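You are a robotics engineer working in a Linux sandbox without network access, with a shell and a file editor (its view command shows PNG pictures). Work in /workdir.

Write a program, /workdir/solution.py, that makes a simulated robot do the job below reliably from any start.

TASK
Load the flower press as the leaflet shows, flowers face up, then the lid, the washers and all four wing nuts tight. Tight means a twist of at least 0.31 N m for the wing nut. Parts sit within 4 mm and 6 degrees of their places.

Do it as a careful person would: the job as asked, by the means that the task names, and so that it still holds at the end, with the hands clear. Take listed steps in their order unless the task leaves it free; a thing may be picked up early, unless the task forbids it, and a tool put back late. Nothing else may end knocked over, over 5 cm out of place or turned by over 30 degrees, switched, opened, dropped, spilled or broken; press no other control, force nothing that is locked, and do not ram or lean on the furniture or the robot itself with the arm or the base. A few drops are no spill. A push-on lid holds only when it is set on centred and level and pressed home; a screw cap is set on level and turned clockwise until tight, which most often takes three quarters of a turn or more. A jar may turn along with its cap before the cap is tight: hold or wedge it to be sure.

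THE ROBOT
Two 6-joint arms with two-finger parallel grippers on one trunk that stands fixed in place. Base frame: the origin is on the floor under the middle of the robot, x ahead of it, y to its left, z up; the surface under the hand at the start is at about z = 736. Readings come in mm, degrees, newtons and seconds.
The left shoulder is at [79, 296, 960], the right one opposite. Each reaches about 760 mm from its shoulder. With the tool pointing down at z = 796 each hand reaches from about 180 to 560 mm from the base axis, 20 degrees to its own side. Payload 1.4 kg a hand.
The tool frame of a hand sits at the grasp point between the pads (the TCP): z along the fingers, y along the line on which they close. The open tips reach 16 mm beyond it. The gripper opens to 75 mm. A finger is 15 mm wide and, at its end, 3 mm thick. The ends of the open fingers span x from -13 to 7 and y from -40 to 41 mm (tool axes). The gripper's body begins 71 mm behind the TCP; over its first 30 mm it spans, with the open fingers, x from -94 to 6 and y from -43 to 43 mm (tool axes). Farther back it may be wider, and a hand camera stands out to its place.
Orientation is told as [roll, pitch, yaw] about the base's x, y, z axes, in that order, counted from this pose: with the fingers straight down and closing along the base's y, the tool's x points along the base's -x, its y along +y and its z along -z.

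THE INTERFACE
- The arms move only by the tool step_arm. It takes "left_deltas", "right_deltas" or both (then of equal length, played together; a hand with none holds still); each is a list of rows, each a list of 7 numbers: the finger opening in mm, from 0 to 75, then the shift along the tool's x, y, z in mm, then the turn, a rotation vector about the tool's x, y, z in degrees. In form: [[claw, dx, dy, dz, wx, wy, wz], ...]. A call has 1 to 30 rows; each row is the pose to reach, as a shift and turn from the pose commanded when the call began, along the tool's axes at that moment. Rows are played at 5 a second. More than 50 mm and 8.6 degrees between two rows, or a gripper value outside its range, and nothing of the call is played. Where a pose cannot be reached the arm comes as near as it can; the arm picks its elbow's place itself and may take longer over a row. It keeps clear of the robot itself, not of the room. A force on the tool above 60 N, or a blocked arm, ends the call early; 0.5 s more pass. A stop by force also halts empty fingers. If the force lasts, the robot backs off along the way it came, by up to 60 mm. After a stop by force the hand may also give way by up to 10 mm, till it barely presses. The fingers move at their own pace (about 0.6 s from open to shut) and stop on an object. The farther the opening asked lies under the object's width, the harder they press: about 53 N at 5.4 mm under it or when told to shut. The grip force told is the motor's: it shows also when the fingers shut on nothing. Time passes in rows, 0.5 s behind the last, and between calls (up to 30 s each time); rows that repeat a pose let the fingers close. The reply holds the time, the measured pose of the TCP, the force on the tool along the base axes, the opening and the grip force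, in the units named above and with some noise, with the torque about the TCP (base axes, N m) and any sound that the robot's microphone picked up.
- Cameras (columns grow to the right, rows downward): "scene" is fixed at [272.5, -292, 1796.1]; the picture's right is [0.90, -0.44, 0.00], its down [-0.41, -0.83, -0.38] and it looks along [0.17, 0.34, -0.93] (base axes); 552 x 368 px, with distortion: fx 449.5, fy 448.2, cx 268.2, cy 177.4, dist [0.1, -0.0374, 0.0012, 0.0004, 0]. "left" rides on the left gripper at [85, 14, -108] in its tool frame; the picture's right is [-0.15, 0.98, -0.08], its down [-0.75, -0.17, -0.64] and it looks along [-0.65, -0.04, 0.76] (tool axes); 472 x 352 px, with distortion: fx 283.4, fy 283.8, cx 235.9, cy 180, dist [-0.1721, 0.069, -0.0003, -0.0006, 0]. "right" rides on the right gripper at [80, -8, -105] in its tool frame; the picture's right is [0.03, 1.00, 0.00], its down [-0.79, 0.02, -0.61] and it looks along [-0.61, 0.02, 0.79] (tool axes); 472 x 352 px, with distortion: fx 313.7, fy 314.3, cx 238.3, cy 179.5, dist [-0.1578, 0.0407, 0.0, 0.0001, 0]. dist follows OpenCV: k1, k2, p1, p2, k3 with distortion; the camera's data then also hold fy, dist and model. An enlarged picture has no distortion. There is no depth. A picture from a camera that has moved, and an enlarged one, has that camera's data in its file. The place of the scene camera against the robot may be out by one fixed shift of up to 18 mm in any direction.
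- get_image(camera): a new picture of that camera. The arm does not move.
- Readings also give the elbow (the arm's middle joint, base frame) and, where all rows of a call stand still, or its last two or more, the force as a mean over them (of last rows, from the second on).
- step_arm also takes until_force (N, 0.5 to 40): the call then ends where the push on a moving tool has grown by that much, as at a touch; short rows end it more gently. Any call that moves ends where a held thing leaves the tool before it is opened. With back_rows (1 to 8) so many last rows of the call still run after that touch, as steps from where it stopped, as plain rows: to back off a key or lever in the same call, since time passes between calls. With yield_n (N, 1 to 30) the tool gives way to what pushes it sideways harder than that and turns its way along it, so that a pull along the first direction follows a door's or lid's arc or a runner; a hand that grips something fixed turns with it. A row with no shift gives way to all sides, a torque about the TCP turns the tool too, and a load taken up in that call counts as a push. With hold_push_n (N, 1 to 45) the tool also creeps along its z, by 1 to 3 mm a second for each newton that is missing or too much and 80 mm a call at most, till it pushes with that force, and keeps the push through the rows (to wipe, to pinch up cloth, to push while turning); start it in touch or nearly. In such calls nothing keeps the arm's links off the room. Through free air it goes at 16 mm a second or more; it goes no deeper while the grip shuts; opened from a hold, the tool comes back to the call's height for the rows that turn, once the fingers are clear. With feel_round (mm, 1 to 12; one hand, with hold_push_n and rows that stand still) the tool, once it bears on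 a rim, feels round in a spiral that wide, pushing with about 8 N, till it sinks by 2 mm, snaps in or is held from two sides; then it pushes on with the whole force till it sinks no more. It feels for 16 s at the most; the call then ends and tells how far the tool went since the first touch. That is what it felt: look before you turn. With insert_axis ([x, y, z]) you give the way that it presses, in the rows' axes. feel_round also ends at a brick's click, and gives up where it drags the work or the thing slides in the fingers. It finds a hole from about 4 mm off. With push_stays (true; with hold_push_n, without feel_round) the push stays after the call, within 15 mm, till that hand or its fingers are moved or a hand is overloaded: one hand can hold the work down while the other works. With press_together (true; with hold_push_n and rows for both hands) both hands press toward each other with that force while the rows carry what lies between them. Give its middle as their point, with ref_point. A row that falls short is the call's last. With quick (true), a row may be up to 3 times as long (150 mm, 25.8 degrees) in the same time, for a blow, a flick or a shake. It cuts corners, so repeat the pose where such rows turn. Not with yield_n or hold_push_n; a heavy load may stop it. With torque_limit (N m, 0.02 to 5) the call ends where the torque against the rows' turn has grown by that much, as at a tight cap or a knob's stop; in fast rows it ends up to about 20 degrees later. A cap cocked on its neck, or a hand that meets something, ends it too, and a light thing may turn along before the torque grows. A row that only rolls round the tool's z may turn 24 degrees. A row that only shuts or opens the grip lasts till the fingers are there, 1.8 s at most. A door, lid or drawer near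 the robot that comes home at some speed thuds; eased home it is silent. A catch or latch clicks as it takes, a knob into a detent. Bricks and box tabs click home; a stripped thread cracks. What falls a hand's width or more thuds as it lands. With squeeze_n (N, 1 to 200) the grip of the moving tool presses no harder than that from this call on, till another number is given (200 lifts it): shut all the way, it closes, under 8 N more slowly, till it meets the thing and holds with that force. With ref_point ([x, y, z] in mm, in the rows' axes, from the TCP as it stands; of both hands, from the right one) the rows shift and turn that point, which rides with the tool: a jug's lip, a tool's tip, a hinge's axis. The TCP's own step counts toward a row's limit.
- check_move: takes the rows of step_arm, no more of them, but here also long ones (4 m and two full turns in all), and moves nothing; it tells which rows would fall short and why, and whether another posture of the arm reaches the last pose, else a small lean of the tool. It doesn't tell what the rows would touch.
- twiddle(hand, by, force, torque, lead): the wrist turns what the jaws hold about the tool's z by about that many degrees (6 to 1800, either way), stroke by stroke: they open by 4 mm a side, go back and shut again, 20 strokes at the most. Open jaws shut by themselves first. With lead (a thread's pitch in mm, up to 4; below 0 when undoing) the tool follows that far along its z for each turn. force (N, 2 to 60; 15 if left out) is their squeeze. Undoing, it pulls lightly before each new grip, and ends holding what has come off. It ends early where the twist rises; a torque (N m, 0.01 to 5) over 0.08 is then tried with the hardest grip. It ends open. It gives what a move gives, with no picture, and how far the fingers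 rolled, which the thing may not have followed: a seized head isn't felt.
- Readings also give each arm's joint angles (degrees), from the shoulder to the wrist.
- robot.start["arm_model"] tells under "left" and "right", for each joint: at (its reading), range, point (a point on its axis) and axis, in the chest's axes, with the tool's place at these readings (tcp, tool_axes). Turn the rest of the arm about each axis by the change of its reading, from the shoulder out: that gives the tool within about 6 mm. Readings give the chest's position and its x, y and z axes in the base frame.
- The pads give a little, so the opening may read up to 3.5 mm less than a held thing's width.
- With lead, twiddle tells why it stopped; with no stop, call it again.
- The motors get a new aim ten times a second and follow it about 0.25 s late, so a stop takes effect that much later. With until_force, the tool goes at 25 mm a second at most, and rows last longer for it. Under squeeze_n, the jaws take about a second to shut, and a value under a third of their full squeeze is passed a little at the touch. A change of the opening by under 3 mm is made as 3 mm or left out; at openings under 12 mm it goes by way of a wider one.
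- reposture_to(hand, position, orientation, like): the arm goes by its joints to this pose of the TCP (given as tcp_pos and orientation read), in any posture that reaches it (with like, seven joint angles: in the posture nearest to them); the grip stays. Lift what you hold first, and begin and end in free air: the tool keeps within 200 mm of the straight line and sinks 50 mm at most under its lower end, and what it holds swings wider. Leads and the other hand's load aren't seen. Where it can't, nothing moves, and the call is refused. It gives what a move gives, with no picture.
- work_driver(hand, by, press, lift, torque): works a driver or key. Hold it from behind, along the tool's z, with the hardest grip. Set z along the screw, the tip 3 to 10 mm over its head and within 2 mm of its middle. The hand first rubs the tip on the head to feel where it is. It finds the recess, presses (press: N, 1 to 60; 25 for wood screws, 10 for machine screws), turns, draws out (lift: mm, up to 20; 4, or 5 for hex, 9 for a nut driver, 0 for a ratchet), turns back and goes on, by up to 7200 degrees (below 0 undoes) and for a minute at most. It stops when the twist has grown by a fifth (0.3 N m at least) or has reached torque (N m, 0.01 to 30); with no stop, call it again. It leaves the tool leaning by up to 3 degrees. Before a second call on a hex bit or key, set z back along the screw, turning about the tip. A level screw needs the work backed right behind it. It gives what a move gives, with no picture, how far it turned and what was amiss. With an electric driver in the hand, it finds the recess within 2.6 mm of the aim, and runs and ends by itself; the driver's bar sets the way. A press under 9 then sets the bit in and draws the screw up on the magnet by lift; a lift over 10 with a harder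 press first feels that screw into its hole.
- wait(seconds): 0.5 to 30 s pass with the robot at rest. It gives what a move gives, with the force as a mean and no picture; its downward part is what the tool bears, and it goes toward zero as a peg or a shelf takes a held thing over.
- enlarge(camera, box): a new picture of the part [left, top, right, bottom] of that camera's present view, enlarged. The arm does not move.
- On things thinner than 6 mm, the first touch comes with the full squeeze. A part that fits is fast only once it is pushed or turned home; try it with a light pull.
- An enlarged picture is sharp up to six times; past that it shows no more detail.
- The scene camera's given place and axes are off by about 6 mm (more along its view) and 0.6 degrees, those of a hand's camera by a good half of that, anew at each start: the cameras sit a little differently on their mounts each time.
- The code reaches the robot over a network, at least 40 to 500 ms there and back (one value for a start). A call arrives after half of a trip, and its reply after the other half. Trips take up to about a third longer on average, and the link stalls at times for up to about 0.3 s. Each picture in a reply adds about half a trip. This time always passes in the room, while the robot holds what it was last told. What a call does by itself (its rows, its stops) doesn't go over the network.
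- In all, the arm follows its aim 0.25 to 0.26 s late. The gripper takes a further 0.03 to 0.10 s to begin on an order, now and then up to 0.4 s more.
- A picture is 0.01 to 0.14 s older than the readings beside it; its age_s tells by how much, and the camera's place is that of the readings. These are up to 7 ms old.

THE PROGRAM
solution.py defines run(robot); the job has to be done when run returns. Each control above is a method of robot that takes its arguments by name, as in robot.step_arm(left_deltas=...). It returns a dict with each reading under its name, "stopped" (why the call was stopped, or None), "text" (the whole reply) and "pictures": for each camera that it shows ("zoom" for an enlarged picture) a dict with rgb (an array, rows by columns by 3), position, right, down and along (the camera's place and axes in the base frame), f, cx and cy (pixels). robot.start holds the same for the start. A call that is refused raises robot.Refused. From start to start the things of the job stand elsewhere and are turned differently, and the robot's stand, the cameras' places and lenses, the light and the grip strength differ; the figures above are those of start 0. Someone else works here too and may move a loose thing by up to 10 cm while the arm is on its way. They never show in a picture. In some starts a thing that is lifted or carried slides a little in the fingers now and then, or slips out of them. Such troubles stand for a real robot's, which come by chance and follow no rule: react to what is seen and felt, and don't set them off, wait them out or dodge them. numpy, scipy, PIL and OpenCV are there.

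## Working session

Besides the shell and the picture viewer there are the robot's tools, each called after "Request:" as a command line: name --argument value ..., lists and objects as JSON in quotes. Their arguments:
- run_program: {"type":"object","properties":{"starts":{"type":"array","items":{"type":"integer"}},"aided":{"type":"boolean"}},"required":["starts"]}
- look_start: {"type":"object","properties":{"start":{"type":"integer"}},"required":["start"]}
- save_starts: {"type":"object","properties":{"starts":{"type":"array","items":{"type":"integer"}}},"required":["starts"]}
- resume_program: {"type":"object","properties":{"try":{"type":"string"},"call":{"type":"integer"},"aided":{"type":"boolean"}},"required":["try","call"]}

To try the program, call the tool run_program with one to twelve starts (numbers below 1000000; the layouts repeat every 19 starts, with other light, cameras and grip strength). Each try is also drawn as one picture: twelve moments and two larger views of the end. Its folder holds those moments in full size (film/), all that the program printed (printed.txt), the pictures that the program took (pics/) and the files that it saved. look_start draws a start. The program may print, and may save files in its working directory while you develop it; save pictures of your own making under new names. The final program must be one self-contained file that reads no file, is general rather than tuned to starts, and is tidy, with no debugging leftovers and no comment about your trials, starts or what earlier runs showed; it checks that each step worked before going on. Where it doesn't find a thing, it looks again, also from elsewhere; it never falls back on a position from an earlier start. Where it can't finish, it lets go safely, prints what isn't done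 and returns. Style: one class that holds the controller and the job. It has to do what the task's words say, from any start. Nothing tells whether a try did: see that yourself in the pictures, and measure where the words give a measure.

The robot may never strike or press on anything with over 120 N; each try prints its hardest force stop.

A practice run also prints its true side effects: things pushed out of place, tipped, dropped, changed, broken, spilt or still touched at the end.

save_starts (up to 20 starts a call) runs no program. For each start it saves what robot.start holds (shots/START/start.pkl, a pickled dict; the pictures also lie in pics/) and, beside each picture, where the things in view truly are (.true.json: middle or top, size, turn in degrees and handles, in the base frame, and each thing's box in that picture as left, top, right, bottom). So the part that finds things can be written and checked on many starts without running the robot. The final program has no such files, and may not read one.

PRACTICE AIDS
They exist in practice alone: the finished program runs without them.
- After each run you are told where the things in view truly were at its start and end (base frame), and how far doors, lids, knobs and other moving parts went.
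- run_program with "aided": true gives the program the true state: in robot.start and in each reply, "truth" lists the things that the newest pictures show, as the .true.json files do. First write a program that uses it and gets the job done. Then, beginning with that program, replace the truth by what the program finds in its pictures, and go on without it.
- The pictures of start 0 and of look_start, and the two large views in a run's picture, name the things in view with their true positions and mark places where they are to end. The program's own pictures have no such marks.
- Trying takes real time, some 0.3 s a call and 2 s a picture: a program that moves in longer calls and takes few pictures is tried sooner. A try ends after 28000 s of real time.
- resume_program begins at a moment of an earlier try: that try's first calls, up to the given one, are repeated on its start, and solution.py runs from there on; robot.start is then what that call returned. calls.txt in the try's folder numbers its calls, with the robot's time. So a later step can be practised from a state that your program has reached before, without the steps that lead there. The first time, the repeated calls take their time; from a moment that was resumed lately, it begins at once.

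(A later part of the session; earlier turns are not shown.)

```bash
cd /workdir && cat src/00_head.py src/10_arm.py src/20_motion.py
```

```text
"""Loads a flower press as its leaflet shows and tightens the four wing nuts.

Lengths are in mm and angles in degrees. A pose is a 4 x 4 matrix.
"""
from contextlib import suppress
from functools import cache
from itertools import permutations, product
from types import SimpleNamespace as Record

import cv2
import numpy as np
from scipy import ndimage, sparse
from scipy.spatial import ConvexHull
from scipy.spatial.transform import Rotation

UP = np.array([0.0, 0.0, 1.0])
DOWN = np.diag([-1.0, 1.0, -1.0])
JOINTS = [0, 1, 3, 4, 5, 6]


def rot(vector):
    """Rotation matrix of a rotation vector."""
    return cv2.Rodrigues(np.radians(np.asarray(vector, float)))[0]


def rotvec(matrix):
    """Rotation vector of a rotation matrix."""
    return np.degrees(Rotation.from_matrix(matrix[:3, :3]).as_rotvec())


def spin(angle):
    """Rotation about the vertical."""
    return rot([0, 0, angle])


def pose(rotation=None, place=(0, 0, 0)):
    result = np.eye(4)
    if rotation is not None:
        result[:3, :3] = rotation[:3, :3]
    result[:3, 3] = place
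    return result


def inverse(frame):
    return pose(frame[:3, :3].T, -frame[:3, :3].T @ frame[:3, 3])


def apply(frame, points):
    return np.asarray(points, float) @ frame[:3, :3].T + frame[:3, 3]


def shifted(frame, shift):
    return pose(frame, frame[:3, 3] + shift)


def nudged(frame, change):
    """The pose after a shift and a turn about its own origin, both in the outer axes."""
    return pose(rot(change[3:6]) @ frame[:3, :3], frame[:3, 3] + change[:3])


def gap(goal, frame):
    """The change that nudges a pose to the goal."""
    return np.r_[goal[:3, 3] - frame[:3, 3], rotvec(goal[:3, :3] @ frame[:3, :3].T)]


def bearing(vector):
    return float(np.degrees(np.arctan2(vector[1], vector[0])))


def lean(frame):
    """Angle between a pose's z and the vertical."""
    return float(np.degrees(np.arccos(np.clip(frame[2, 2], -1, 1))))


def wrap(angle, period=360):
    return (angle + period / 2) % period - period / 2


def norm(vectors):
    return np.linalg.norm(vectors, axis=-1)


def unit(vectors):
    return vectors / (norm(vectors)[..., None] + 1e-12)


def blur(image, sigma):
    return cv2.GaussianBlur(image, (0, 0), sigma)


def disc(radius):
    return cv2.getStructuringElement(cv2.MORPH_ELLIPSE, (2 * int(radius) + 1,) * 2)


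def solid(points):
    """A convex part: its corners and the planes that bound it."""
    points = np.array(list(points), float)
    return Record(points=points, planes=np.unique(ConvexHull(points).equations.round(5), axis=0))


def block(length, width, low, high, x=0.0, y=0.0):
    return solid(product((x - length / 2, x + length / 2), (y - width / 2, y + width / 2), (low, high)))


def post(x, y, *profile):
    """An upright round part from pairs of radius and height."""
    angles = np.radians(np.arange(0, 360, 15))
    return solid((x + r * np.cos(a), y + r * np.sin(a), z) for r, z in profile for a in angles)


class FlowerPress:
    """The controller and the job."""

    def __init__(self, robot):
        self.robot = robot
        self.now = robot.start
        self.lenses = robot.start["pictures"]
        self.left = self.make_arm("left", 1)
        self.right = self.make_arm("right", -1)
        self.arms = (self.left, self.right)
        self.table = 742.0
        self.table_tone = {}
        self.scale = 0.975
        self.things = []
        self.fitted = []
        self.faces = []
        self.press = self.card_tray = self.tray_home = None
        self.scene_pose = self.camera_pose(self.lenses["scene"])
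    # ------------------------------------------------------------------ arm model

    PLAY = np.array([0.17, 0.06, 0.02, 0.04, 0.07, 0.06])
    STIFFNESS = np.array([1.4, 1.4, 1.4, 0.17, 0.17, 0.15])
    BULGES = [(-44, 0, -250), (7, 64, -66), (7, -64, -66), (-94, 55, -80), (-94, -55, -80), (0, 0, 0)]
    TRUNK_FRONT, FOLDED = 167.0, 157.0

    def make_arm(self, name, side):
        """Closed-form geometry from the arm's model, and the state that is kept of it."""
        model = self.now["arm_model"][name]
        chest = np.array(self.now["chest position"]).round()
        points = np.array(model["point"])[JOINTS] + chest
        axes = np.array(model["axis"])[JOINTS]
        tool = pose(rot(rotvec(np.array(model["tool_axes"]).T)), model["tcp"] + chest)
        wrist = points[5] + axes[5] * ((points[4] - points[5]) @ axes[5])
        shoulder = np.r_[points[0, :2], points[1, 2]]
        arm = Record(
            name=name, side=side, shoulder=shoulder, range=np.array(model["range"])[JOINTS],
            links=norm(np.diff([shoulder, *points[1:4], wrist], axis=0)),
            crank=tool[:3, :3].T @ (tool[:3, 3] - wrist), zero=np.zeros(6),
            sign=np.sign([axes[0, 2], 1, 1, 1, axes[4] @ np.cross(tool[:3, 2], axes[3]),
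                          -axes[5] @ tool[:3, 2]]),
            offset=np.zeros(6), foot=np.eye(4), play=np.zeros(6), kick=np.full((6, 2), 2.0),
            claw=float(self.now[name + "_opening"]), load=np.zeros(6), held=None, parked=False)
        arm.zero = np.array(model["at"])[JOINTS] - self.joints_for(arm, tool)[0]
        arm.q = self.read_joints(arm)
        arm.aim = self.chain(arm, arm.q)[0]
        arm.told_mount = inverse(arm.aim) @ self.camera_pose(self.lenses[name])
        arm.mount = arm.told_mount
        return arm

    @staticmethod
    def chain(arm, q):
        """Tool pose, joint axes and a point on each axis."""
        angle = (q - arm.zero) * arm.sign
        facing = spin(angle[0])
        points = [arm.shoulder, arm.shoulder + facing[:, 0] * arm.links[0]]
        for k in (1, 2, 3):
            link = facing @ rot([0, angle[1:k + 1].sum() - 180, 0])
            points.append(points[-1] - link[:, 2] * arm.links[k])
        hand = link @ rot([angle[4], 0, 0]) @ spin(angle[5]) @ DOWN
        axes = np.array([UP, facing[:, 1], facing[:, 1], facing[:, 1], link[:, 0], -hand[:, 2]])
        return (pose(hand, points[-1] + hand @ arm.crank), axes * arm.sign[:, None],
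                np.array(points + points[-1:]))

    @staticmethod
    def joints_for(arm, tool):
        """Joint angles for a tool pose, and how far they are from the arm's limits."""
        wrist = tool[:3, 3] - tool[:3, :3] @ arm.crank - arm.shoulder
        hand = spin(-bearing(wrist)) @ tool[:3, :3] @ DOWN
        pitch = np.arctan2(hand[0, 2], hand[2, 2])
        stub, upper, fore, last = arm.links
        out = norm(wrist[:2]) - stub + last * np.sin(pitch)
        high = wrist[2] + last * np.cos(pitch)
        stretch = (out ** 2 + high ** 2 - upper ** 2 - fore ** 2) / (2 * upper * fore)
        elbow = np.arccos(np.clip(stretch, -1, 1))
        lean = np.arctan2(out, high) - np.arctan2(fore * np.sin(elbow), upper + fore * np.cos(elbow))
        angles = np.degrees([lean, elbow, pitch + np.pi - lean - elbow,
                             -np.arcsin(np.clip(hand[1, 2], -1, 1)), np.arctan2(hand[1, 0], hand[1, 1])])
        q = np.r_[bearing(wrist), angles] * arm.sign + arm.zero
        return q, min(*(q - arm.range[:, 0]), *(arm.range[:, 1] - q), (1 - stretch) * 100)

    @staticmethod
    def jacobian(axes, points, place):
        """Shift of a place and turn, per degree about each axis."""
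        return np.vstack([np.radians(np.cross(axes, place - points)).T, axes.T])

    def joint_loads(self, arm, q):
        """Torque of the arm's own weight about each joint, in N m."""
        tool, axes, points = self.chain(arm, q)
        places = np.vstack([(points[:4] + points[1:5]) / 2, points[5], apply(tool, [-35, 0, -95])])
        weights = np.array([0, 1.4, 1.0, 0.45, 0.4, 0.6])[:, None] * 9.81e-3
        beyond = np.triu(np.ones((6, 6)))
        lever = beyond @ (weights * places) - (beyond @ weights) * points
        return lever[:, 0] * axes[:, 1] - lever[:, 1] * axes[:, 0]

    def sag(self, arm, q):
        """How far each link hangs beyond its motor."""
        load = self.joint_loads(arm, q)
        return load * [0, 0.012, 0, 0.5, 0.4, 0] + np.tanh(20 * load) * [0, 0, 0, 0.11, 0.08, 0]

    def friction(self, arm, q):
        """Half-width and middle of the band of aims within which each joint stays put."""
        load = self.joint_loads(arm, q)
        width = [0.4, 0.5, 0.65, 0.6, 0.6, 0.63] + np.abs(load) * [0, 0.085, 0, 0.3, 0.8, 0]
        middle = -load * [0, 0.012, 0.05, 0, 0, 0] + self.effort(arm, q, arm.load)
        return width, middle

    def effort(self, arm, q, load):
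        """The lead of the joints' aims with which the tool exerts a force and a torque."""
        tool, axes, points = self.chain(arm, q)
        return (np.cross(axes, tool[:3, 3] - points) @ load[:3] / 1000 + axes @ load[3:]) / self.STIFFNESS

    def read_pose(self, arm):
        turn = Rotation.from_euler("xyz", self.now[arm.name + "_orientation"], degrees=True)
        return pose(turn.as_matrix() @ DOWN, self.now[arm.name + "_tcp_pos"])

    def read_joints(self, arm):
        """Motor angles from the joint readings and the read tool pose together."""
        q = np.array(self.now[arm.name + "_joint angles"])[JOINTS]
        tool, axes, points = self.chain(arm, q)
        trust = np.repeat([10.0, 15.0], 3)
        slope = self.jacobian(axes, points, tool[:3, 3]) * trust[:, None]
        error = gap(self.read_pose(arm), tool) * trust
        return q + np.linalg.solve(slope.T @ slope + 625 * np.eye(6), slope.T @ error)

    def link_angles(self, arm):
        return arm.q + arm.play + self.sag(arm, arm.q)

    def hand(self, arm):
        """Where the tool truly is, by the calibrated model."""
        return arm.foot @ self.chain(arm, self.link_angles(arm) + arm.offset)[0]

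    def solve(self, arm, tool):
        """Motor angles that truly bring the tool to a pose, and their room to the limits."""
        q, room = self.joints_for(arm, inverse(arm.foot) @ tool)
        q = q - arm.offset - self.sag(arm, q)
        bulges = apply(tool, self.BULGES)
        before_trunk = np.where(bulges[:, 2] < 1000, bulges[:, 0] - self.TRUNK_FRONT, np.inf).min() / 3
        return q, min(room + 2, before_trunk, self.FOLDED - q[2], *(q - arm.range[:, 0]), *(arm.range[:, 1] - q))

    def opening(self, arm):
        return self.now[arm.name + "_opening"]

    @staticmethod
    def aimed(place, yaw=0.0, pitch=0.0, roll=0.0, point=(0, 0, 0)):
        """Tool pose with its given point at a place; pitch leans the fingers away from the camera."""
        turn = spin(yaw) @ rot([0, -pitch, 0]) @ rot([roll, 0, 0]) @ DOWN
        return pose(turn, np.asarray(place, float) - turn @ point)
    # ------------------------------------------------------------------ motion

    def call(self, control, **arguments):
        """Uses one of the robot's controls and takes in its readings."""
        reply = getattr(self.robot, control)(**arguments)
        if "left_tcp_pos" in reply:
            self.now = reply
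            for arm in self.arms:
                self.follow(arm, self.read_joints(arm))
        return reply

    def follow(self, arm, q):
        """Tracks on which side of its gear play each link lies."""
        arm.play = np.clip(arm.play - (q - arm.q), -self.PLAY, self.PLAY)
        arm.q = q

    @staticmethod
    def row(arm, claw, tool):
        return [claw, *gap(inverse(arm.aim) @ tool, np.eye(4)).tolist()]

    def send(self, arm, aims, claws=None, **options):
        """Plays joint aims as rows of step_arm; tells whether all were played."""
        claws = np.clip(np.atleast_1d(arm.claw if claws is None else claws), 0, 75)
        rows = [(arm.claw, arm.aim)]
        for claw, q in zip(np.pad(claws, (0, len(aims)), "edge"), aims):
            last = rows[-1][1]
            step = gap(self.chain(arm, np.clip(q, *(arm.range + [0.3, -0.3]).T))[0], last)
            count = int(max(norm(step[:3]) / 140, norm(step[3:]) / 24)) + 1
            rows += [(float(claw), nudged(last, step * k / count)) for k in range(1, count + 1)]
            if norm(step[:3]) > 49 or norm(step[3:]) > 8.4:
                options["quick"] = True
        for first in range(1, len(rows), 30):
            batch = rows[first:first + 30]
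            deltas = [self.row(arm, claw, tool) for claw, tool in batch]
            reply = self.call("step_arm", **{arm.name + "_deltas": deltas}, **options)
            arm.claw, arm.aim = batch[-1]
            if reply["stopped"] or " short" in reply["text"]:
                self.anchor(arm)
                return False
        return True

    def track(self, arm, path, claw=None, dwell=2, **options):
        """Follows a path of motor angles, with each aim leading by that joint's friction."""
        path = np.vstack([arm.q, path])
        pace = np.diff(path, axis=0)
        way = np.clip(pace / 0.08, -1, 1)
        way = np.vstack([way[:1] * 0.9, np.clip(way[:-1] + way[1:], -1, 1), way[-1:]])
        bands = [self.friction(arm, q) for q in path]
        aims = [q + middle + width * sense for q, (width, middle), sense in zip(path, bands, way)]
        aims += aims[-1:] * dwell + [path[-1] + bands[-1][1]]
        play = arm.play
        if not self.send(arm, aims, claw, **options):
            return False
        gone = np.cumsum(np.abs(pace) + 1e-6, axis=0)
        driven = path[1:] + (arm.q - path[-1]) * gone / gone[-1]
        arm.q, arm.play = path[0], play
        for q in driven:
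            self.follow(arm, q)
        return True

    def line(self, arm, start, goal, step):
        """Link angles along a straight move, by at most so many mm a row."""
        change = gap(goal, start)
        count = int(max(norm(change[:3]) / step, norm(change[3:]) / min(step / 2.5, 20)) + 0.999)
        return [self.solve(arm, nudged(start, change * k / count))[0] for k in range(1, count + 1)]

    @staticmethod
    def arc(start, goal, pace=1.0):
        """Motor angles along a move that is straight in the joints and eases in and out."""
        count = int(np.ceil(max(*np.abs(goal - start) / [5, 5, 6, 8, 8, 13] / pace, 1)))
        share = np.arange(1, count + 1) / count
        return list(start + np.outer(share - 0.07 * np.sin(2 * np.pi * share), goal - start))

    def drive(self, arm, path, claw=None, **options):
        """Takes the links along a path, with the motors ahead by their gears' play."""
        lead, motors = -arm.play, []
        for before, q in zip([arm.q + arm.play] + path, path):
            lead = np.clip(lead + 4 * (q - before), -self.PLAY, self.PLAY)
            motors.append(q + lead)
        return self.track(arm, motors or [arm.q], claw, **options)

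    def move(self, arm, *goals, claw=None, step=20.0, **options):
        """Straight moves through the goals."""
        legs = zip([self.hand(arm), *goals], goals)
        return self.drive(arm, [q for leg in legs for q in self.line(arm, *leg, step)], claw, **options)

    def swing(self, arm, goal, claw=None):
        return self.drive(arm, self.arc(arm.q, self.solve(arm, goal)[0]), claw)

    def raised(self, arm, tool):
        """The pose lifted clear of all things and kept within reach; what is held is carried low."""
        points = apply(tool, self.hand_points(self.opening(arm), arm.held))
        floor = np.full(len(points), self.table + (35 if arm.held else 100))
        for other in self.others(arm.held):
            top = apply(other.frame, self.corners(other))[:, 2].max()
            floor = np.maximum(floor, top + 14 - np.maximum(self.outside(other, points) - 40, 0))
        tool = shifted(tool, UP * max(0.0, (floor - points[:, 2]).max()))
        while self.solve(arm, tool)[0][2] < 12:
            tool = shifted(tool, 5 * unit((arm.shoulder - tool[:3, 3]) * [1, 1, 0]))
        return tool

    def travel(self, arm, goal, claw=None):
        """Brings a hand to a pose once the other has made room."""
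        if not self.other(arm).parked:
            self.park(self.other(arm))
        return self.cross(arm, goal, claw)

    def cross(self, arm, goal, claw=None):
        """Goes up, across everything on the table and down to a pose."""
        arm.parked = False
        start, end = self.raised(arm, self.hand(arm)), self.raised(arm, goal)
        path = self.line(arm, self.hand(arm), start, 15)
        claws = None if claw is None else [arm.claw] * len(path) + [claw]
        for q in self.arc(self.solve(arm, start)[0], self.solve(arm, end)[0], 0.6 if arm.held else 1.0):
            tool = arm.foot @ self.chain(arm, q + self.sag(arm, q) + arm.offset)[0]
            path.append(self.solve(arm, self.raised(arm, tool))[0])
        return self.drive(arm, path + self.line(arm, end, goal, 15), claws)

    def park(self, arm):
        place = [230, arm.side * 330, self.table] if arm.held else [250, arm.side * 430, 960]
        goal = self.aimed(place)
        if arm.held:
            goal = self.raised(arm, pose(spin(-bearing(-self.hand(arm)[:, 0])) @ self.hand(arm)[:3, :3], place))
        arm.parked = self.cross(arm, goal)

    def other(self, arm):
        return self.right if arm is self.left else self.left

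    def anchor(self, arm):
        """Commands the pose in which the hand is, so that its aim is known again."""
        arm.aim = self.read_pose(arm)
        with suppress(self.robot.Refused):
            self.call("reposture_to", hand=arm.name, like=self.now[arm.name + "_joint angles"],
                      position=self.now[arm.name + "_tcp_pos"], orientation=self.now[arm.name + "_orientation"])

    def settle(self, arm, goal, point=(0, 0, 0), within=(0.4, 0.4, 0.6), angle=(1.0, 1.0, 0.6), tries=10):
        """Inches a point of the tool to its goal by short kicks that just overcome stiction."""
        offset = pose(None, point)
        scale = np.r_[np.broadcast_to(within, 3), np.broadcast_to(angle, 3)]
        for attempt in range(tries + 1):
            error = gap(goal @ offset, self.hand(arm) @ offset) / scale
            if np.abs(error).max() < 1 or attempt == tries:
                return np.abs(error).max() < 1
            tool, axes, points = self.chain(arm, arm.q)
            slope = self.jacobian(axes, points, apply(tool, point)) / scale[:, None]
            wanted = self.fewest_joints(slope, error)
            sense = np.sign(wanted)
            wanted = wanted + np.abs(sense) * arm.play + sense * self.PLAY
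            if np.abs(wanted).max() > 1.2:
                self.track(arm, [arm.q + wanted])
                continue
            width, middle = self.friction(arm, arm.q)
            which = (np.arange(6), (sense > 0).astype(int))
            before, rest = arm.q, arm.q + middle + wanted / 2
            kick = sense * (width * arm.kick[which] + 1.5 * np.abs(wanted))
            self.send(arm, [before + middle, before + middle + kick, rest])
            went = (arm.q - before) * sense
            short = np.abs(wanted) - went
            change = np.where(went < 0.05, np.maximum(short, 0.15), short) * np.abs(sense)
            arm.kick[which] = np.clip(arm.kick[which] + 0.9 * change / width, 1.0, 3.6)

    @staticmethod
    def fewest_joints(slope, error):
        """A joint step that removes most of an error while it stirs few and light joints."""
        cost = 0.03 + (0.07 * norm(slope.T)) ** 2
        best = (np.inf, None)
        for used in list(product((0, 1), repeat=6))[1:]:
            part = slope * used
            step = np.linalg.solve(part.T @ part + 0.2 * np.eye(6), part.T @ error)
            best = min(best, (norm(part @ step - error) ** 2 + cost @ used, step), key=lambda pair: pair[0])
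        return best[1]

    def grip(self, arm, claw, rows=4, **options):
        """Moves the fingers alone."""
        rest = arm.q + self.friction(arm, arm.q)[1]
        self.send(arm, [rest] * rows, claw, **options)
        return self.opening(arm)
```

```bash
cd /workdir && cat src/60_hands.py
```

```text
    # ------------------------------------------------------------------ grasping

    SQUEEZE = {"card": 7, "lid": 50, "washer": 20, "nut": 25, "base": 25, "tray": 50}
    BARRED = 200.0

    def clearance(self, tool, claw, held=None):
        """How much room the hand has beside it in a pose; its fingertips may just touch the ground."""
        hand = self.hand_at(shifted(tool, 3 * UP), claw)
        points = apply(hand.frame, self.hand_points(claw))
        room = points[:, 2].min() - self.table
        for other in self.others(held):
            near = points[self.outside(other, points) < 25]
            if len(near):
                room = min(room, self.distance(other, near), self.distance(hand, apply(other.frame, self.corners(other))))
        return room

    def strain(self, arm, tool, claw, held=None):
        """A cost for a pose that grows as reach and room get tight, and passes BARRED where they fail."""
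        reach = min(self.solve(arm, shifted(tool, height * UP))[1] for height in (0, 45))
        if reach < 3:
            return 2 * self.BARRED - reach
        room = self.clearance(tool, claw, held)
        return 20 / min(reach, 25) + (10 / min(room, 5) if room > 2 else self.BARRED + 10 - 5 * room)

    def holds(self, thing):
        """Ways to take a thing: the spot under the fingertips, the hand's yaw against the thing's,
        how far ahead of the spot the fingers are, their pitch, roll and opening, and a cost."""
        around = range(0, 360, 15)
        if thing.kind == "tray":
            rim = thing.parts[1].points[:, 0].mean()
            return [((rim, y, 5), yaw, 0, 0, 0, 26, 0) for y in (-70, 0, 70) for yaw in (-90, 90)]
        if thing.kind == "base" and any(part.kind == "lid" for part in self.fitted):
            return [((0, 0, 67), yaw, 0, pitch, 0, 45, pitch / 10) for yaw, pitch in product(around, (0, 20))]
        if thing.kind == "base":
            pairs = product((-52, 52), (0, 180), (0, 15, 30))
            return ([((x, 0, 54), yaw, 0, pitch, 0, 75, pitch / 20) for x, yaw, pitch in pairs]
                    + [((x, y, 58), yaw, 0, 35, 0, 26, 12) for x, y in self.STUDS for yaw in around[::2]])
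        if thing.kind == "card":
            return [((0, 0, low), yaw, -13, 5, roll, 68, low + abs(roll))
                    for low, yaw, roll in product((-4.5, -2, -0.4), (0, 180), (0, -3, 3)) if low < -1 or not roll]
        if thing.kind == "lid":
            return [((0, 0, 17), yaw, 0, pitch, 0, 50, pitch / 10 + abs(wrap(yaw - 90, 180)) / 60)
                    for yaw, pitch in product(around, range(0, 45, 8))]
        if thing.kind == "washer":
            return [((0, 0, low), yaw, 0, pitch, roll, 32, low + pitch / 5 + abs(roll) / 3)
                    for low, yaw, pitch, roll in product((-4.5, -0.4), around, range(0, 45, 8), (0, -7, 7))
                    if low < -1 or not roll]
        if lean(thing.frame) < 45:
            return [((0, 0, low), yaw, ahead, pitch, 0, 18, low / 3 + pitch / 5 + 2 * (ahead < 0))
                    for (low, ahead), yaw, pitch in product(((6.5, 14), (9, 13), (11.5, 12), (10, -13)),
                                                            (0, 180), (0, 15, 30))]
        to_stand_up = [(90, pitch, (45 - pitch) / 5) for pitch in (27, 36, 45) if lean(thing.frame) - pitch < 77]
        to_lay_better = [(yaw, pitch, 9 + pitch / 10) for yaw, pitch in product((-90, 90), (0, 20, 35))]
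        by_wing_tips = [((0, 0, 13), yaw, 0, pitch, 0, claw, cost + (claw < 45))
                        for (yaw, pitch, cost), claw in product(to_stand_up + to_lay_better, (39, 45))]
        return by_wing_tips + [((0, 0, 9), yaw + half, 0, pitch, 0, 30 + abs(yaw) / 4, 18 + abs(yaw) / 5 + pitch / 10)
                               for yaw, half, pitch in product(range(-60, 61, 20), (0, 180), (0, 20, 35))]

    def grasp_pose(self, thing, spot, yaw, ahead, pitch, roll):
        """The tool's pose for one of a thing's holds; beside a lying nut the fingertips touch the ground."""
        yaw += bearing(thing.frame[:, 0])
        place = apply(thing.frame, np.multiply(spot, thing.scale)) + spin(yaw)[:, 0] * ahead
        lowest = place[2] if lean(thing.frame) < 45 else apply(thing.frame, self.corners(thing))[:, 2].min() - 0.4
        tool = self.aimed(place, yaw, pitch, roll, point=(0.5 + pitch / 18, 0, 10))
        return shifted(tool, UP * (lowest - apply(tool, [(6.5, 0, 16), (-12, 0, 16)])[:, 2].min()))

    def choose_grasp(self, thing, errand):
        """The best hand and grasp for a thing, or None; errand gives the cost of what follows."""
        best, least = None, self.BARRED
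        for *hold, claw, cost in sorted(self.holds(thing), key=lambda hold: hold[-1]):
            tool = self.grasp_pose(thing, *hold)
            cost += 3 * thing.tried.count(hold)
            for arm in self.arms if cost + 2.8 < least else ():
                total = cost + self.strain(arm, tool, claw)
                if total < least:
                    total += errand(arm, thing, inverse(tool) @ thing.frame)
                if total < least:
                    best, least = Record(arm=arm, hold=hold, claw=claw), total
        print('grasp', thing.kind, self.middle(thing), best and (best.arm.name, best.hold, best.claw, '%.1f' % least))  # DEV
        return best

    def seize(self, thing, grasp):
        """Closes a hand on a thing, unless the thing is no longer where it was."""
        def goal(height=0):
            return shifted(self.grasp_pose(thing, *grasp.hold), height * UP)

        def seen(reach):
            view = self.close_up(arm, thing, 10)
            slant = norm(unit(self.middle(thing) - view.frame[:3, 3])[:2])
            return self.fit(thing, [view], [2, 2, 1.5 * slant ** 5, 0, 0, 3], reach) > 0.5

        arm, expected = grasp.arm, thing.frame
        self.travel(arm, goal(35), grasp.claw)
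        there = seen(8) if thing.kind == "tray" else self.spot(thing, [self.close_up(arm, thing)])
        if not there or self.apart(thing, expected, thing.frame) > 12:
            return False
        self.move(arm, goal(22), goal(1), step=5)
        for attempt in range(4):
            if not seen(4):
                break
            self.settle(arm, goal(), within=0.7, angle=1.0, tries=4)
            print('   settled', gap(goal(), self.hand(arm)), arm.q)  # DEV
            if attempt and norm(gap(goal(), self.hand(arm))[:3]) < attempt + 0.3:
                return self.close_on(arm, thing)
        self.move(arm, shifted(self.hand(arm), 35 * UP))
        return False

    def close_on(self, arm, thing):
        """Shuts a hand and notes how the thing has come to sit in it; tells whether it met the thing."""
        self.grip(arm, 0, squeeze_n=self.SQUEEZE[thing.kind])
        view, before, found = self.close_up(arm, thing, 10), thing.frame, []
        tilt = 5 * (thing.kind == "nut")
        for yaw in (0, -15, 15, -30, 30) if thing.kind == "nut" else (0,):
            thing.frame = pose(spin(yaw), self.middle(thing)) @ shifted(before, -self.middle(thing))
            found.append((self.fit(thing, [view], [2, 2, 0.1 + tilt / 10, tilt, tilt, 3 + tilt], 4), thing.frame))
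            thing.frame = before
        thing.frame = max(found, key=lambda pair: pair[0])[1]
        thing.taken_at, thing.width = self.hand(arm), self.opening(arm)
        thing.grip = inverse(thing.taken_at) @ thing.frame
        print('  seized', self.opening(arm), gap(self.hand(arm), self.grasp_pose(thing, *thing.tried[-1])))  # DEV
        if thing.width < 1.2:
            self.let_go(arm)
        return thing.width >= 1.2

    def pick_up(self, thing, errand):
        """Lifts a thing; returns the arm that holds it, or None once the thing has been looked for anew."""
        grasp = self.choose_grasp(thing, errand)
        thing.tried.append(grasp and grasp.hold)
        if grasp and self.seize(thing, grasp):
            arm = grasp.arm
            arm.held, arm.load = thing, np.r_[UP * (thing.kind == "lid"), 0, 0, 0]
            if self.move(arm, shifted(self.hand(arm), 25 * UP), step=5) and self.see_held(arm):
                return arm
            if self.opening(arm) > 1.2:
                self.move(arm, shifted(thing.taken_at, 2 * UP), step=5)
            self.let_go(arm)
        if not self.inspect(self.nearer_arm(self.middle(thing)), thing):
            self.forget(thing)
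        return None

    def still_holds(self, arm):
        """Whether the fingers are as far apart as when they closed on what they hold."""
        return abs(self.opening(arm) - arm.held.width) < 0.5 + 0.3 * min(arm.held.width, 10)

    def see_held(self, arm, views=None, spread=(2.5, 1, 2.5, 1.5, 3, 2)):
        """Measures how a thing sits in the fingers; tells whether it is still there."""
        thing, tool, found = arm.held, self.hand(arm), []
        thing.frame = tool @ thing.grip
        if not self.still_holds(arm):
            return False
        views = views or [self.close_up(arm, thing, 12)]
        for x, pitch in product((0, -5, 5), (0, -10, 10)):
            thing.frame = tool @ nudged(thing.grip, np.array([x, 0, 0, 0, pitch, 0]))
            found.append((self.fit(thing, views, spread, 4, tool), thing.frame))
            if found[0][0] > 0.72:
                break
        support, thing.frame = max(found, key=lambda pair: pair[0])
        print('   held %.2f %d' % (support, len(found)), gap(inverse(tool) @ thing.frame, thing.grip), self.opening(arm))  # DEV
        if support > 0.55:
            thing.grip = inverse(tool) @ thing.frame
        return support > 0.55

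    def let_go(self, arm):
        """Opens a hand a little and draws it up."""
        if arm.held:
            arm.held.frame = self.hand(arm) @ arm.held.grip
        self.grip(arm, min(75, max(self.opening(arm) + 12, 18)))
        arm.held, arm.load = None, np.zeros(6)
        self.move(arm, shifted(self.hand(arm), 35 * UP), step=8)

    def fetch(self, kind, face, errand):
        """Gets a loose thing of a kind into a hand, wherever it has got to; returns that arm."""
        searches = 0
        for _ in range(14):
            choice = [thing for thing in self.loose(kind) if thing.face == face]
            if not choice:
                searches += 1
                if searches > 3:
                    break
                self.take_stock([kind], [(500,), (250, 420, 590), (300, 470)][searches - 1])
                continue
            thing = min(choice, key=lambda thing: thing.frame[0, 3] + 3 * lean(thing.frame) + 150 * len(thing.tried))
            if lean(thing.frame) > 45:
                self.set_aside(thing)
                continue
            arm = self.pick_up(thing, errand)
            if arm:
                return arm
        raise RuntimeError(f"no {face or kind} could be {'picked up' if choice else 'found'}")

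    def set_aside(self, nut, reserved=()):
        """Puts a nut on a free spot near the robot, as nearly upright as the hand can turn it."""
        arm = self.pick_up(nut, lambda arm, *_: 5 * (arm is self.left))
        if arm:
            nut.tried = []
            self.put_down(arm, self.berth(arm, nut, reserved))

    def berth(self, arm, nut, reserved):
        """The tool's pose for setting a nut down; should it stay on its side, the next grasp can stand it up."""
        def placed(tilt, yaw=0, spot=np.zeros(3)):
            return self.resting(nut, spin(yaw) @ rot([tilt, 0, 0]), spot) @ inverse(nut.grip)

        def drop(tilt):
            return max(0.0, -apply(placed(tilt), self.hand_points(44))[:, 2].min())

        def awkward(tilt):
            return max(0, placed(tilt)[2, 0] - 0.56, abs(placed(tilt)[2, 1]) - 0.2, drop(tilt) / 40 - 0.1)

        tilt = min((0, 10, 20, 28, 35, 41, 96, 118), key=awkward)
        spots = np.array(list(product(range(220, 420, 20), range(-380, 400, 20), [self.table + drop(tilt) + 0.5])))
        room = np.min([self.outside(other, spots) for other in (*self.others(nut), *reserved)], axis=0)
        stretch = np.abs(norm((spots - arm.shoulder)[:, :2]) - 290)
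        merit = np.minimum(room, 55) - (stretch / 35) ** 2 - 25 * (spots[:, 1] > -130)
        choices = []
        for rank, spot in enumerate(spots[np.argsort(-merit)[:40:2]]):
            for yaw in range(0, 360, 15):
                cost = rank / 5 + self.strain(arm, placed(tilt, yaw, spot), 44, nut)
                if tilt > 30 and cost < self.BARRED:
                    cost += min(self.strain(arm, self.aimed(spot + 15 * UP, yaw + 90, 45), 45, nut), 50)
                choices.append((cost, placed(tilt, yaw, spot)))
            if min(cost for cost, _ in choices) < rank + 8:
                break
        print('  berth', tilt, '%.1f' % drop(tilt), rank, *[(c, t[:3, 3], bearing(-t[:, 0])) for c, t in [min(choices, key=lambda pair: pair[0])]])  # DEV
        return min(choices, key=lambda pair: pair[0])[1]

    def put_down(self, arm, tool):
        """Lets go of the held thing with the hand in a pose, and looks where it has come to rest."""
        thing = arm.held
        if self.travel(arm, shifted(tool, 15 * UP)) and self.move(arm, tool, step=4):
            self.settle(arm, tool, within=(3, 3, 0.8), angle=2, tries=2)
        self.let_go(arm)
        if not self.inspect(arm, thing, 25):
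            self.forget(thing)
```

```bash
cd /workdir && cat src/70_arrange.py src/80_load.py
```

```text
    # ------------------------------------------------------------------ bringing the work within reach

    # How far ahead the press stands, and how it is turned.
    FOR_LOADING, FOR_TURNING = (340, 55), (360, 110)

    def footprint(self, thing, frame):
        half = np.abs(self.corners(thing)).max(0)
        steps = np.linspace(-1, 1, 13)
        return apply(frame, np.array([*product(steps, (-1, 1), [0]), *product((-1, 1), steps, [0])]) * half)

    def route(self, thing, goal):
        """Poses by which a thing slides to a goal, as clear of the other large things as may be."""
        fixed = [other for other in self.others(thing) if other.kind in ("tray", "base", "lid", "card")
                 and self.outside(thing, self.middle(other)) > 0]
        whole, routes = gap(goal, thing.frame), []
        for share, aside, turn in product((0.3, 0.6, 0.9), range(-90, 91, 15), (0, 0.3, 0.7)):
            via = nudged(thing.frame, whole * np.repeat([share, turn], 3) + [0, aside, 0, 0, 0, 0])
            poses = [nudged(start, gap(end, start) * k / 8)
                     for start, end in ((thing.frame, via), (via, goal)) for k in range(1, 9)]
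            prints = np.array([self.footprint(thing, frame) for frame in poses])
            room = np.min([np.full(16, 25)] + [self.outside(other, prints).min(1) for other in fixed], axis=0)
            routes.append((np.exp(-room / 6).sum() + abs(aside) / 100, poses))
        return min(routes, key=lambda pair: pair[0])[1]

    def drag(self, thing, goal):
        """Clears the way, then slides a thing toward a goal for as far as one grasp allows."""
        def reached(arm, grip):
            return [*(self.solve(arm, frame @ inverse(grip))[1] > 3 for frame in route), False].index(False)

        route = self.route(thing, goal)
        swept = [Record(parts=thing.parts, scale=thing.scale, frame=frame) for frame in route]
        for _ in range(10):
            in_way = [nut for nut in self.loose("nut") if self.outside(thing, self.middle(nut)) > 0
                      and min(self.outside(ghost, self.middle(nut)) for ghost in swept[1:]) < 32]
            if in_way:
                self.set_aside(min(in_way, key=lambda nut: len(nut.tried)), swept)
        grasp = self.choose_grasp(thing, lambda arm, _, grip: len(route) - reached(arm, grip))
        thing.tried.append(grasp and grasp.hold)
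        if grasp and self.seize(thing, grasp):
            arm = grasp.arm
            steps = route[:max(1, reached(arm, thing.grip))]
            level = [shifted(frame, UP * (thing.frame - frame)[2, 3]) for frame in steps]
            self.move(arm, *(frame @ inverse(thing.grip) for frame in level), step=8)
            self.relocate(thing, self.hand(arm) @ thing.grip)
            self.let_go(arm)
            thing.tried = []

    def relocate(self, thing, frame):
        """Notes that a thing has slid to a new pose, with all that lies on it."""
        frame = pose(spin(bearing(frame[:, 0])), np.r_[frame[:2, 3], thing.frame[2, 3]])
        for other in self.others(thing):
            if other.kind not in ("tray", "base") and self.outside(thing, self.middle(other)) < 0:
                other.frame = frame @ inverse(thing.frame) @ other.frame
        thing.frame = frame

    def press_site(self, ahead, turn):
        """A pose of the press, about so far ahead and turned so, that both hands reach, clear of the nut tray."""
        fixed = [thing for thing in self.things if thing.kind in ("tray", "lid") and thing is not self.card_tray]
        choices = []
        for x, y, yaw in product(range(-30, 10, 5), range(-60, 130, 10), (-10, 0, 7)):
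            site = pose(spin(turn + yaw), [ahead + x, y, self.table])
            room = min(self.outside(thing, self.footprint(self.press, site)).min() for thing in fixed)
            choices.append((2 * abs(x) + abs(y + 10) + 2 * abs(yaw) + 8 * max(22 - room, 0), site))
        return min(choices, key=lambda pair: pair[0])[1]

    def tray_berth(self, tray, site):
        """The nearest pose of the card tray in which all cards are in reach and the press has room."""
        cards = np.array([card.frame[:3, 3] for card in self.loose("card") if self.outside(tray, card.frame[:3, 3]) < 0]
                         + [tray.frame[:3, 3]])
        choices = []
        for x, y in product(range(-260, 1, 10), range(-150, 200, 10)):
            frame = shifted(tray.frame, [x, y, 0])
            edge = self.footprint(tray, frame)
            faults = [norm((cards + [x, y, 0] - self.left.shoulder)[:, :2]).max() - 490,
                      125 - norm(edge - site[:3, 3]).min(), 190 - edge[:, 0].min(), frame[1, 3] - 410]
            choices.append((np.hypot(x, y) + 20 * np.maximum(faults, 0).sum(), frame))
        return min(choices, key=lambda pair: pair[0])[1]

    def shift_tray(self, tray, goal):
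        for _ in range(4):
            if norm(self.footprint(tray, goal) - self.footprint(tray, tray.frame)).max() < 25:
                return
            self.drag(tray, goal)
            self.take_stock([], [tray.frame[0, 3] - 30], [self.left])
        raise RuntimeError("the card tray could not be slid to its place")

    def shift_press(self, goal):
        for _ in range(6):
            if abs(wrap(bearing(goal[:, 0]) - bearing(self.press.frame[:, 0]))) > 90:
                goal = goal @ pose(spin(180))
            off = gap(goal, self.press.frame)
            if norm(off[:2]) < 25 and abs(off[5]) < 10:
                return
            self.drag(self.press, goal)
            self.find_press()
        raise RuntimeError("the press could not be slid within reach")

    def find_press(self):
        """Finds the press again, with a hand that is free."""
        arm = self.nearer_arm(self.press.frame[:3, 3])
        arm = self.other(arm) if arm.held else arm
        if not any(self.inspect(arm, self.press, half) for half in (40, 130, 200)):
            raise RuntimeError("the press is no longer to be found")

    def measure_press(self):
        """Gets the kit's size and the press's height from pictures all around."""
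        views = []
        for arm in self.arms:
            for yaw, slant in ((90, 0), (0, 30), (45, 42), (135, 18)):
                self.peer(arm, self.middle(self.press), 230, yaw, slant)
                views.append(self.close_up(arm, self.press))
        for reach in (5, 2):
            support = self.fit(self.press, views, [2, 2, 1.5, 0, 0, 2, 0.02], reach)
        print('measure', support, self.scale, self.press.scale, self.press.frame[:3, 3] - self.table * UP)  # DEV
        if support < 0.7:
            self.press.scale, self.press.frame[2, 3] = self.scale, self.table
            self.find_press()
        self.rescale(self.press.scale)
        return support >= 0.7
    # ------------------------------------------------------------------ loading the press

    PROBES = [(0, 0), (0, 0), (1.2, 0), (-1.2, 0), (0, 1), (0, -1), (2.4, 0), (-2.4, 0)]

    def seats(self, kind, place, face):
        """The poses on the press in which a part may end; all flowers point the same way."""
        yaws = range(0, 360, 180 if kind in ("card", "lid") else 15)
        flowers = [part for part in self.fitted if part.face not in (None, "spacer")]
        if flowers and face not in (None, "spacer"):
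            yaws = [bearing(flowers[0].seat[:, 0])]
        return [pose(spin(yaw), np.multiply(place, self.scale)) for yaw in yaws]

    def install(self, kind, place, face=None):
        """Fetches a part and sets it on the press, until it is seen to sit there."""
        def best_seat(arm, thing, grip):
            claw = {"card": 60, "lid": 36, "washer": 28, "nut": 18}[kind]
            tools = [shifted(self.press.frame @ seat @ inverse(grip), 7 * UP) for seat in seats]
            costs = [self.strain(arm, tool, claw, thing) for tool in tools]
            return min(costs), seats[np.argmin(costs)]

        seats = self.seats(kind, place, face)
        for _ in range(6):
            arm = self.fetch(kind, face, lambda *how: best_seat(*how)[0])
            part = arm.held
            part.seat = best_seat(arm, part, part.grip)[1]
            if self.lower_onto_studs(arm, part):
                self.let_go(arm)
            elif self.opening(arm) > 1.5:
                self.put_down(arm, part.taken_at)
                continue
            else:
                self.let_go(arm)
            last = part.frame
            if any(self.sits(arm, part, yaw) for yaw in (None, 0, 90)):
                self.forget(part)
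                self.fitted.append(part)
                if kind == "lid":
                    on_top = [solid(apply(part.seat, piece.points * self.scale) / self.scale) for piece in part.parts]
                    self.press.parts = on_top + self.press.parts
                self.mark(face or kind)  # DEV
                return
            part.frame = last
            if not self.inspect(arm, part, 50):
                self.forget(part)
        raise RuntimeError(f"the {face or kind} could not be set on the press")

    def lower_onto_studs(self, arm, part):
        """Threads the held part past the tips of the studs and dowels; tells whether it got to its seat."""
        release = part.seat[2, 3] + {"card": 4.5, "washer": 8.0}.get(part.kind, 0.0)
        gates = np.multiply([self.STUD_TOP] + [self.DOWEL_TOP] * (part.kind == "card"), self.scale)
        for _ in range(4):
            before = self.press.frame
            self.travel(arm, self.lookout(arm, part, gates[0]))
            if not self.see_both(arm, part, gates[0]):
                return False
            if norm(gap(self.press.frame, before)) < 6:
                break
        self.move(arm, self.over_seat(part, gates[0] + 10), step=5)
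        for gate in gates:
            if not any(self.pass_gate(arm, part, gate, max(gate - 9, release), probe) for probe in self.PROBES):
                return False
        if release < gates[-1] - 10:
            self.bring(arm, part, release, 1.2)
        return True

    def pass_gate(self, arm, part, gate, below, probe):
        """Lines the held part up over tips of a height and lowers it; tells whether it went past them."""
        aside = spin(bearing(self.hand(arm)[:, 0])) @ np.r_[probe, 0]
        for _ in range(5):
            if not self.still_holds(arm):
                return False
            self.bring(arm, part, gate + 2, 0.4, aside)
            if not self.see_both(arm, part, gate):
                return False
            off = gap(self.over_seat(part, gate + 2, aside) @ part.grip, part.frame)
            print('   off', off)  # DEV
            if norm(off[:2]) + abs(off[5]) * (part.kind in ("card", "lid")) < (0.9 if part.kind == "card" else 0.6):
                break
        self.bring(arm, part, max(gate - 1.5, below), 0.55, aside)
        self.bring(arm, part, below, 1.5, aside)
        if not self.see_both(arm, part, gate):
            return False
        corners = apply(inverse(self.press.frame) @ part.frame, part.parts[0].points * [1, 1, 0] * part.scale)
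        height = corners[:, 2].max() if part.kind == "card" else corners[:, 2].mean()
        print('  gate %.1f %.1f' % (height - gate, below - gate), gap(inverse(self.press.frame) @ part.frame, part.seat), self.ft(arm), self.n)  # DEV
        if height < max(gate - 4, below + 2.5):
            return True
        self.bring(arm, part, gate + 4, 2, aside)
        return False

    def over_seat(self, part, height, aside=(0, 0, 0)):
        """The tool's pose that has the held part at a height above the press's foot."""
        frame = shifted(self.press.frame @ part.seat, aside + UP * (height - part.seat[2, 3]))
        return frame @ inverse(part.grip)

    def bring(self, arm, part, height, within, aside=(0, 0, 0)):
        goal = self.over_seat(part, height, aside)
        if norm(gap(goal, self.hand(arm))[:3]) > 5:
            self.move(arm, goal, step=2.5)
        angle = within * np.array([1.5, 1.5, 0.8]) if part.kind in ("card", "lid") else 2.5
        ok = self.settle(arm, goal, part.grip[:3, 3], (within, within, max(within, 0.8)), angle, int(1.7 / within ** 2) + 1)
        print('   bring %.1f' % height, ok, gap(goal @ part.grip, self.hand(arm) @ part.grip), self.n)  # DEV

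    def lookout(self, arm, part, height):
        """A pose near the one over the seat from which the camera sees the studs past the held part."""
        studs = self.STUDS * self.scale if part.kind in ("card", "lid") else [part.seat[:2, 3]]
        marks = apply(self.press.frame, [(x + dx, y + dy, z * self.scale) for (x, y), dx, dy, z
                                         in product(studs, (-3, 3), (-3, 3), (60, 68, 75))])
        lens, choices = self.lenses[arm.name], []
        for x, y, z in product(*[(0, -12, 12, -40, 40, -60, 60)] * 2, (10, 22)) if part.kind != "card" else [(0, 0, 10)]:
            tool = self.over_seat(part, height + z, self.press.frame[:3, :3] @ [x, y, 0])
            view = Record(rgb=lens["rgb"], f=lens["f"], centre=np.array([lens["cx"], lens["cy"]]),
                          frame=tool @ arm.mount, tool=tool, opening=self.opening(arm))
            part.frame = tool @ part.grip
            seen = self.in_sight(view, marks) & ~self.hides(part, view.frame[:3, 3], marks, 1)
            choices.append((seen.mean() - norm([x, y, z]) / 200 - (self.solve(arm, tool)[1] < 3), tool))
        return max(choices, key=lambda pair: pair[0])[1]

    def see_both(self, arm, part, height):
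        """Measures the held part and the press in the same pictures; tells whether the part is still held."""
        large = part.kind in ("card", "lid")
        part.frame, target = self.hand(arm) @ part.grip, self.over_seat(part, height - 6) @ part.grip
        views = [self.look(arm, np.vstack([self.around(apply(frame, (x, 0, 0)), 40 if large else 20)
                                           for frame in (part.frame, target)])) for x in ((-55, 55) if large else (0,))]
        if not self.see_held(arm, views):
            return False
        if not self.see_press(self.look(arm)):
            self.find_press()
        elif large:
            self.fit(self.press, views, [1, 1, 0.3, 0, 0, 0.7], 2)
        else:
            stud = self.make_thing("stud", self.press.frame @ pose(None, part.seat[:3, 3] * [1, 1, 0]))
            support = self.fit(stud, views, [0.6, 0.6, 0, 0, 0, 0], 2)
            print('   stud %.2f' % support, apply(inverse(self.press.frame), stud.frame[:3, 3])[:2] - part.seat[:2, 3], self.press.frame[2, 3] - self.table)  # DEV
            if support > 0.5:
                part.seat = pose(part.seat, [*apply(inverse(self.press.frame), stud.frame[:3, 3])[:2], part.seat[2, 3]])
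        return True

    def see_press(self, view):
        """Follows the press in a wide picture; tells whether it is still about where it was."""
        last = self.press.frame
        if self.fit(self.press, [view], [3, 3, 1, 0, 0, 2], 6) > 0.72:
            return True
        self.press.frame = last
        return self.spot(self.press, [view])

    def sits(self, arm, part, yaw):
        """Whether a part that was let go lies on its seat, seen from where the hand is or with it at a yaw."""
        part.frame = self.press.frame @ part.seat
        if yaw is None:
            self.move(arm, self.raised(arm, self.hand(arm)))
        else:
            self.peer(arm, self.middle(part), 240, yaw, 24)
        if not self.see_press(self.look(arm)):
            self.find_press()
        part.frame = seat = self.press.frame @ part.seat
        if part.kind == "nut":
            return self.see_nut(arm, part)
        view = self.close_up(arm, part, 12)
        support = self.fit(part, [view], [1.5, 1.5, 0.5, 1, 2, 2], 4)
        there = support > 0.55 and self.looks_right(part, view)
        print('   support %.2f' % support)  # DEV
        off = gap(part.frame, seat)
        print('  sits', there, off)  # DEV
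        return there and norm(off[:3]) < 3.5 and lean(part.frame) < (9 if part.kind == "washer" else 3)
```

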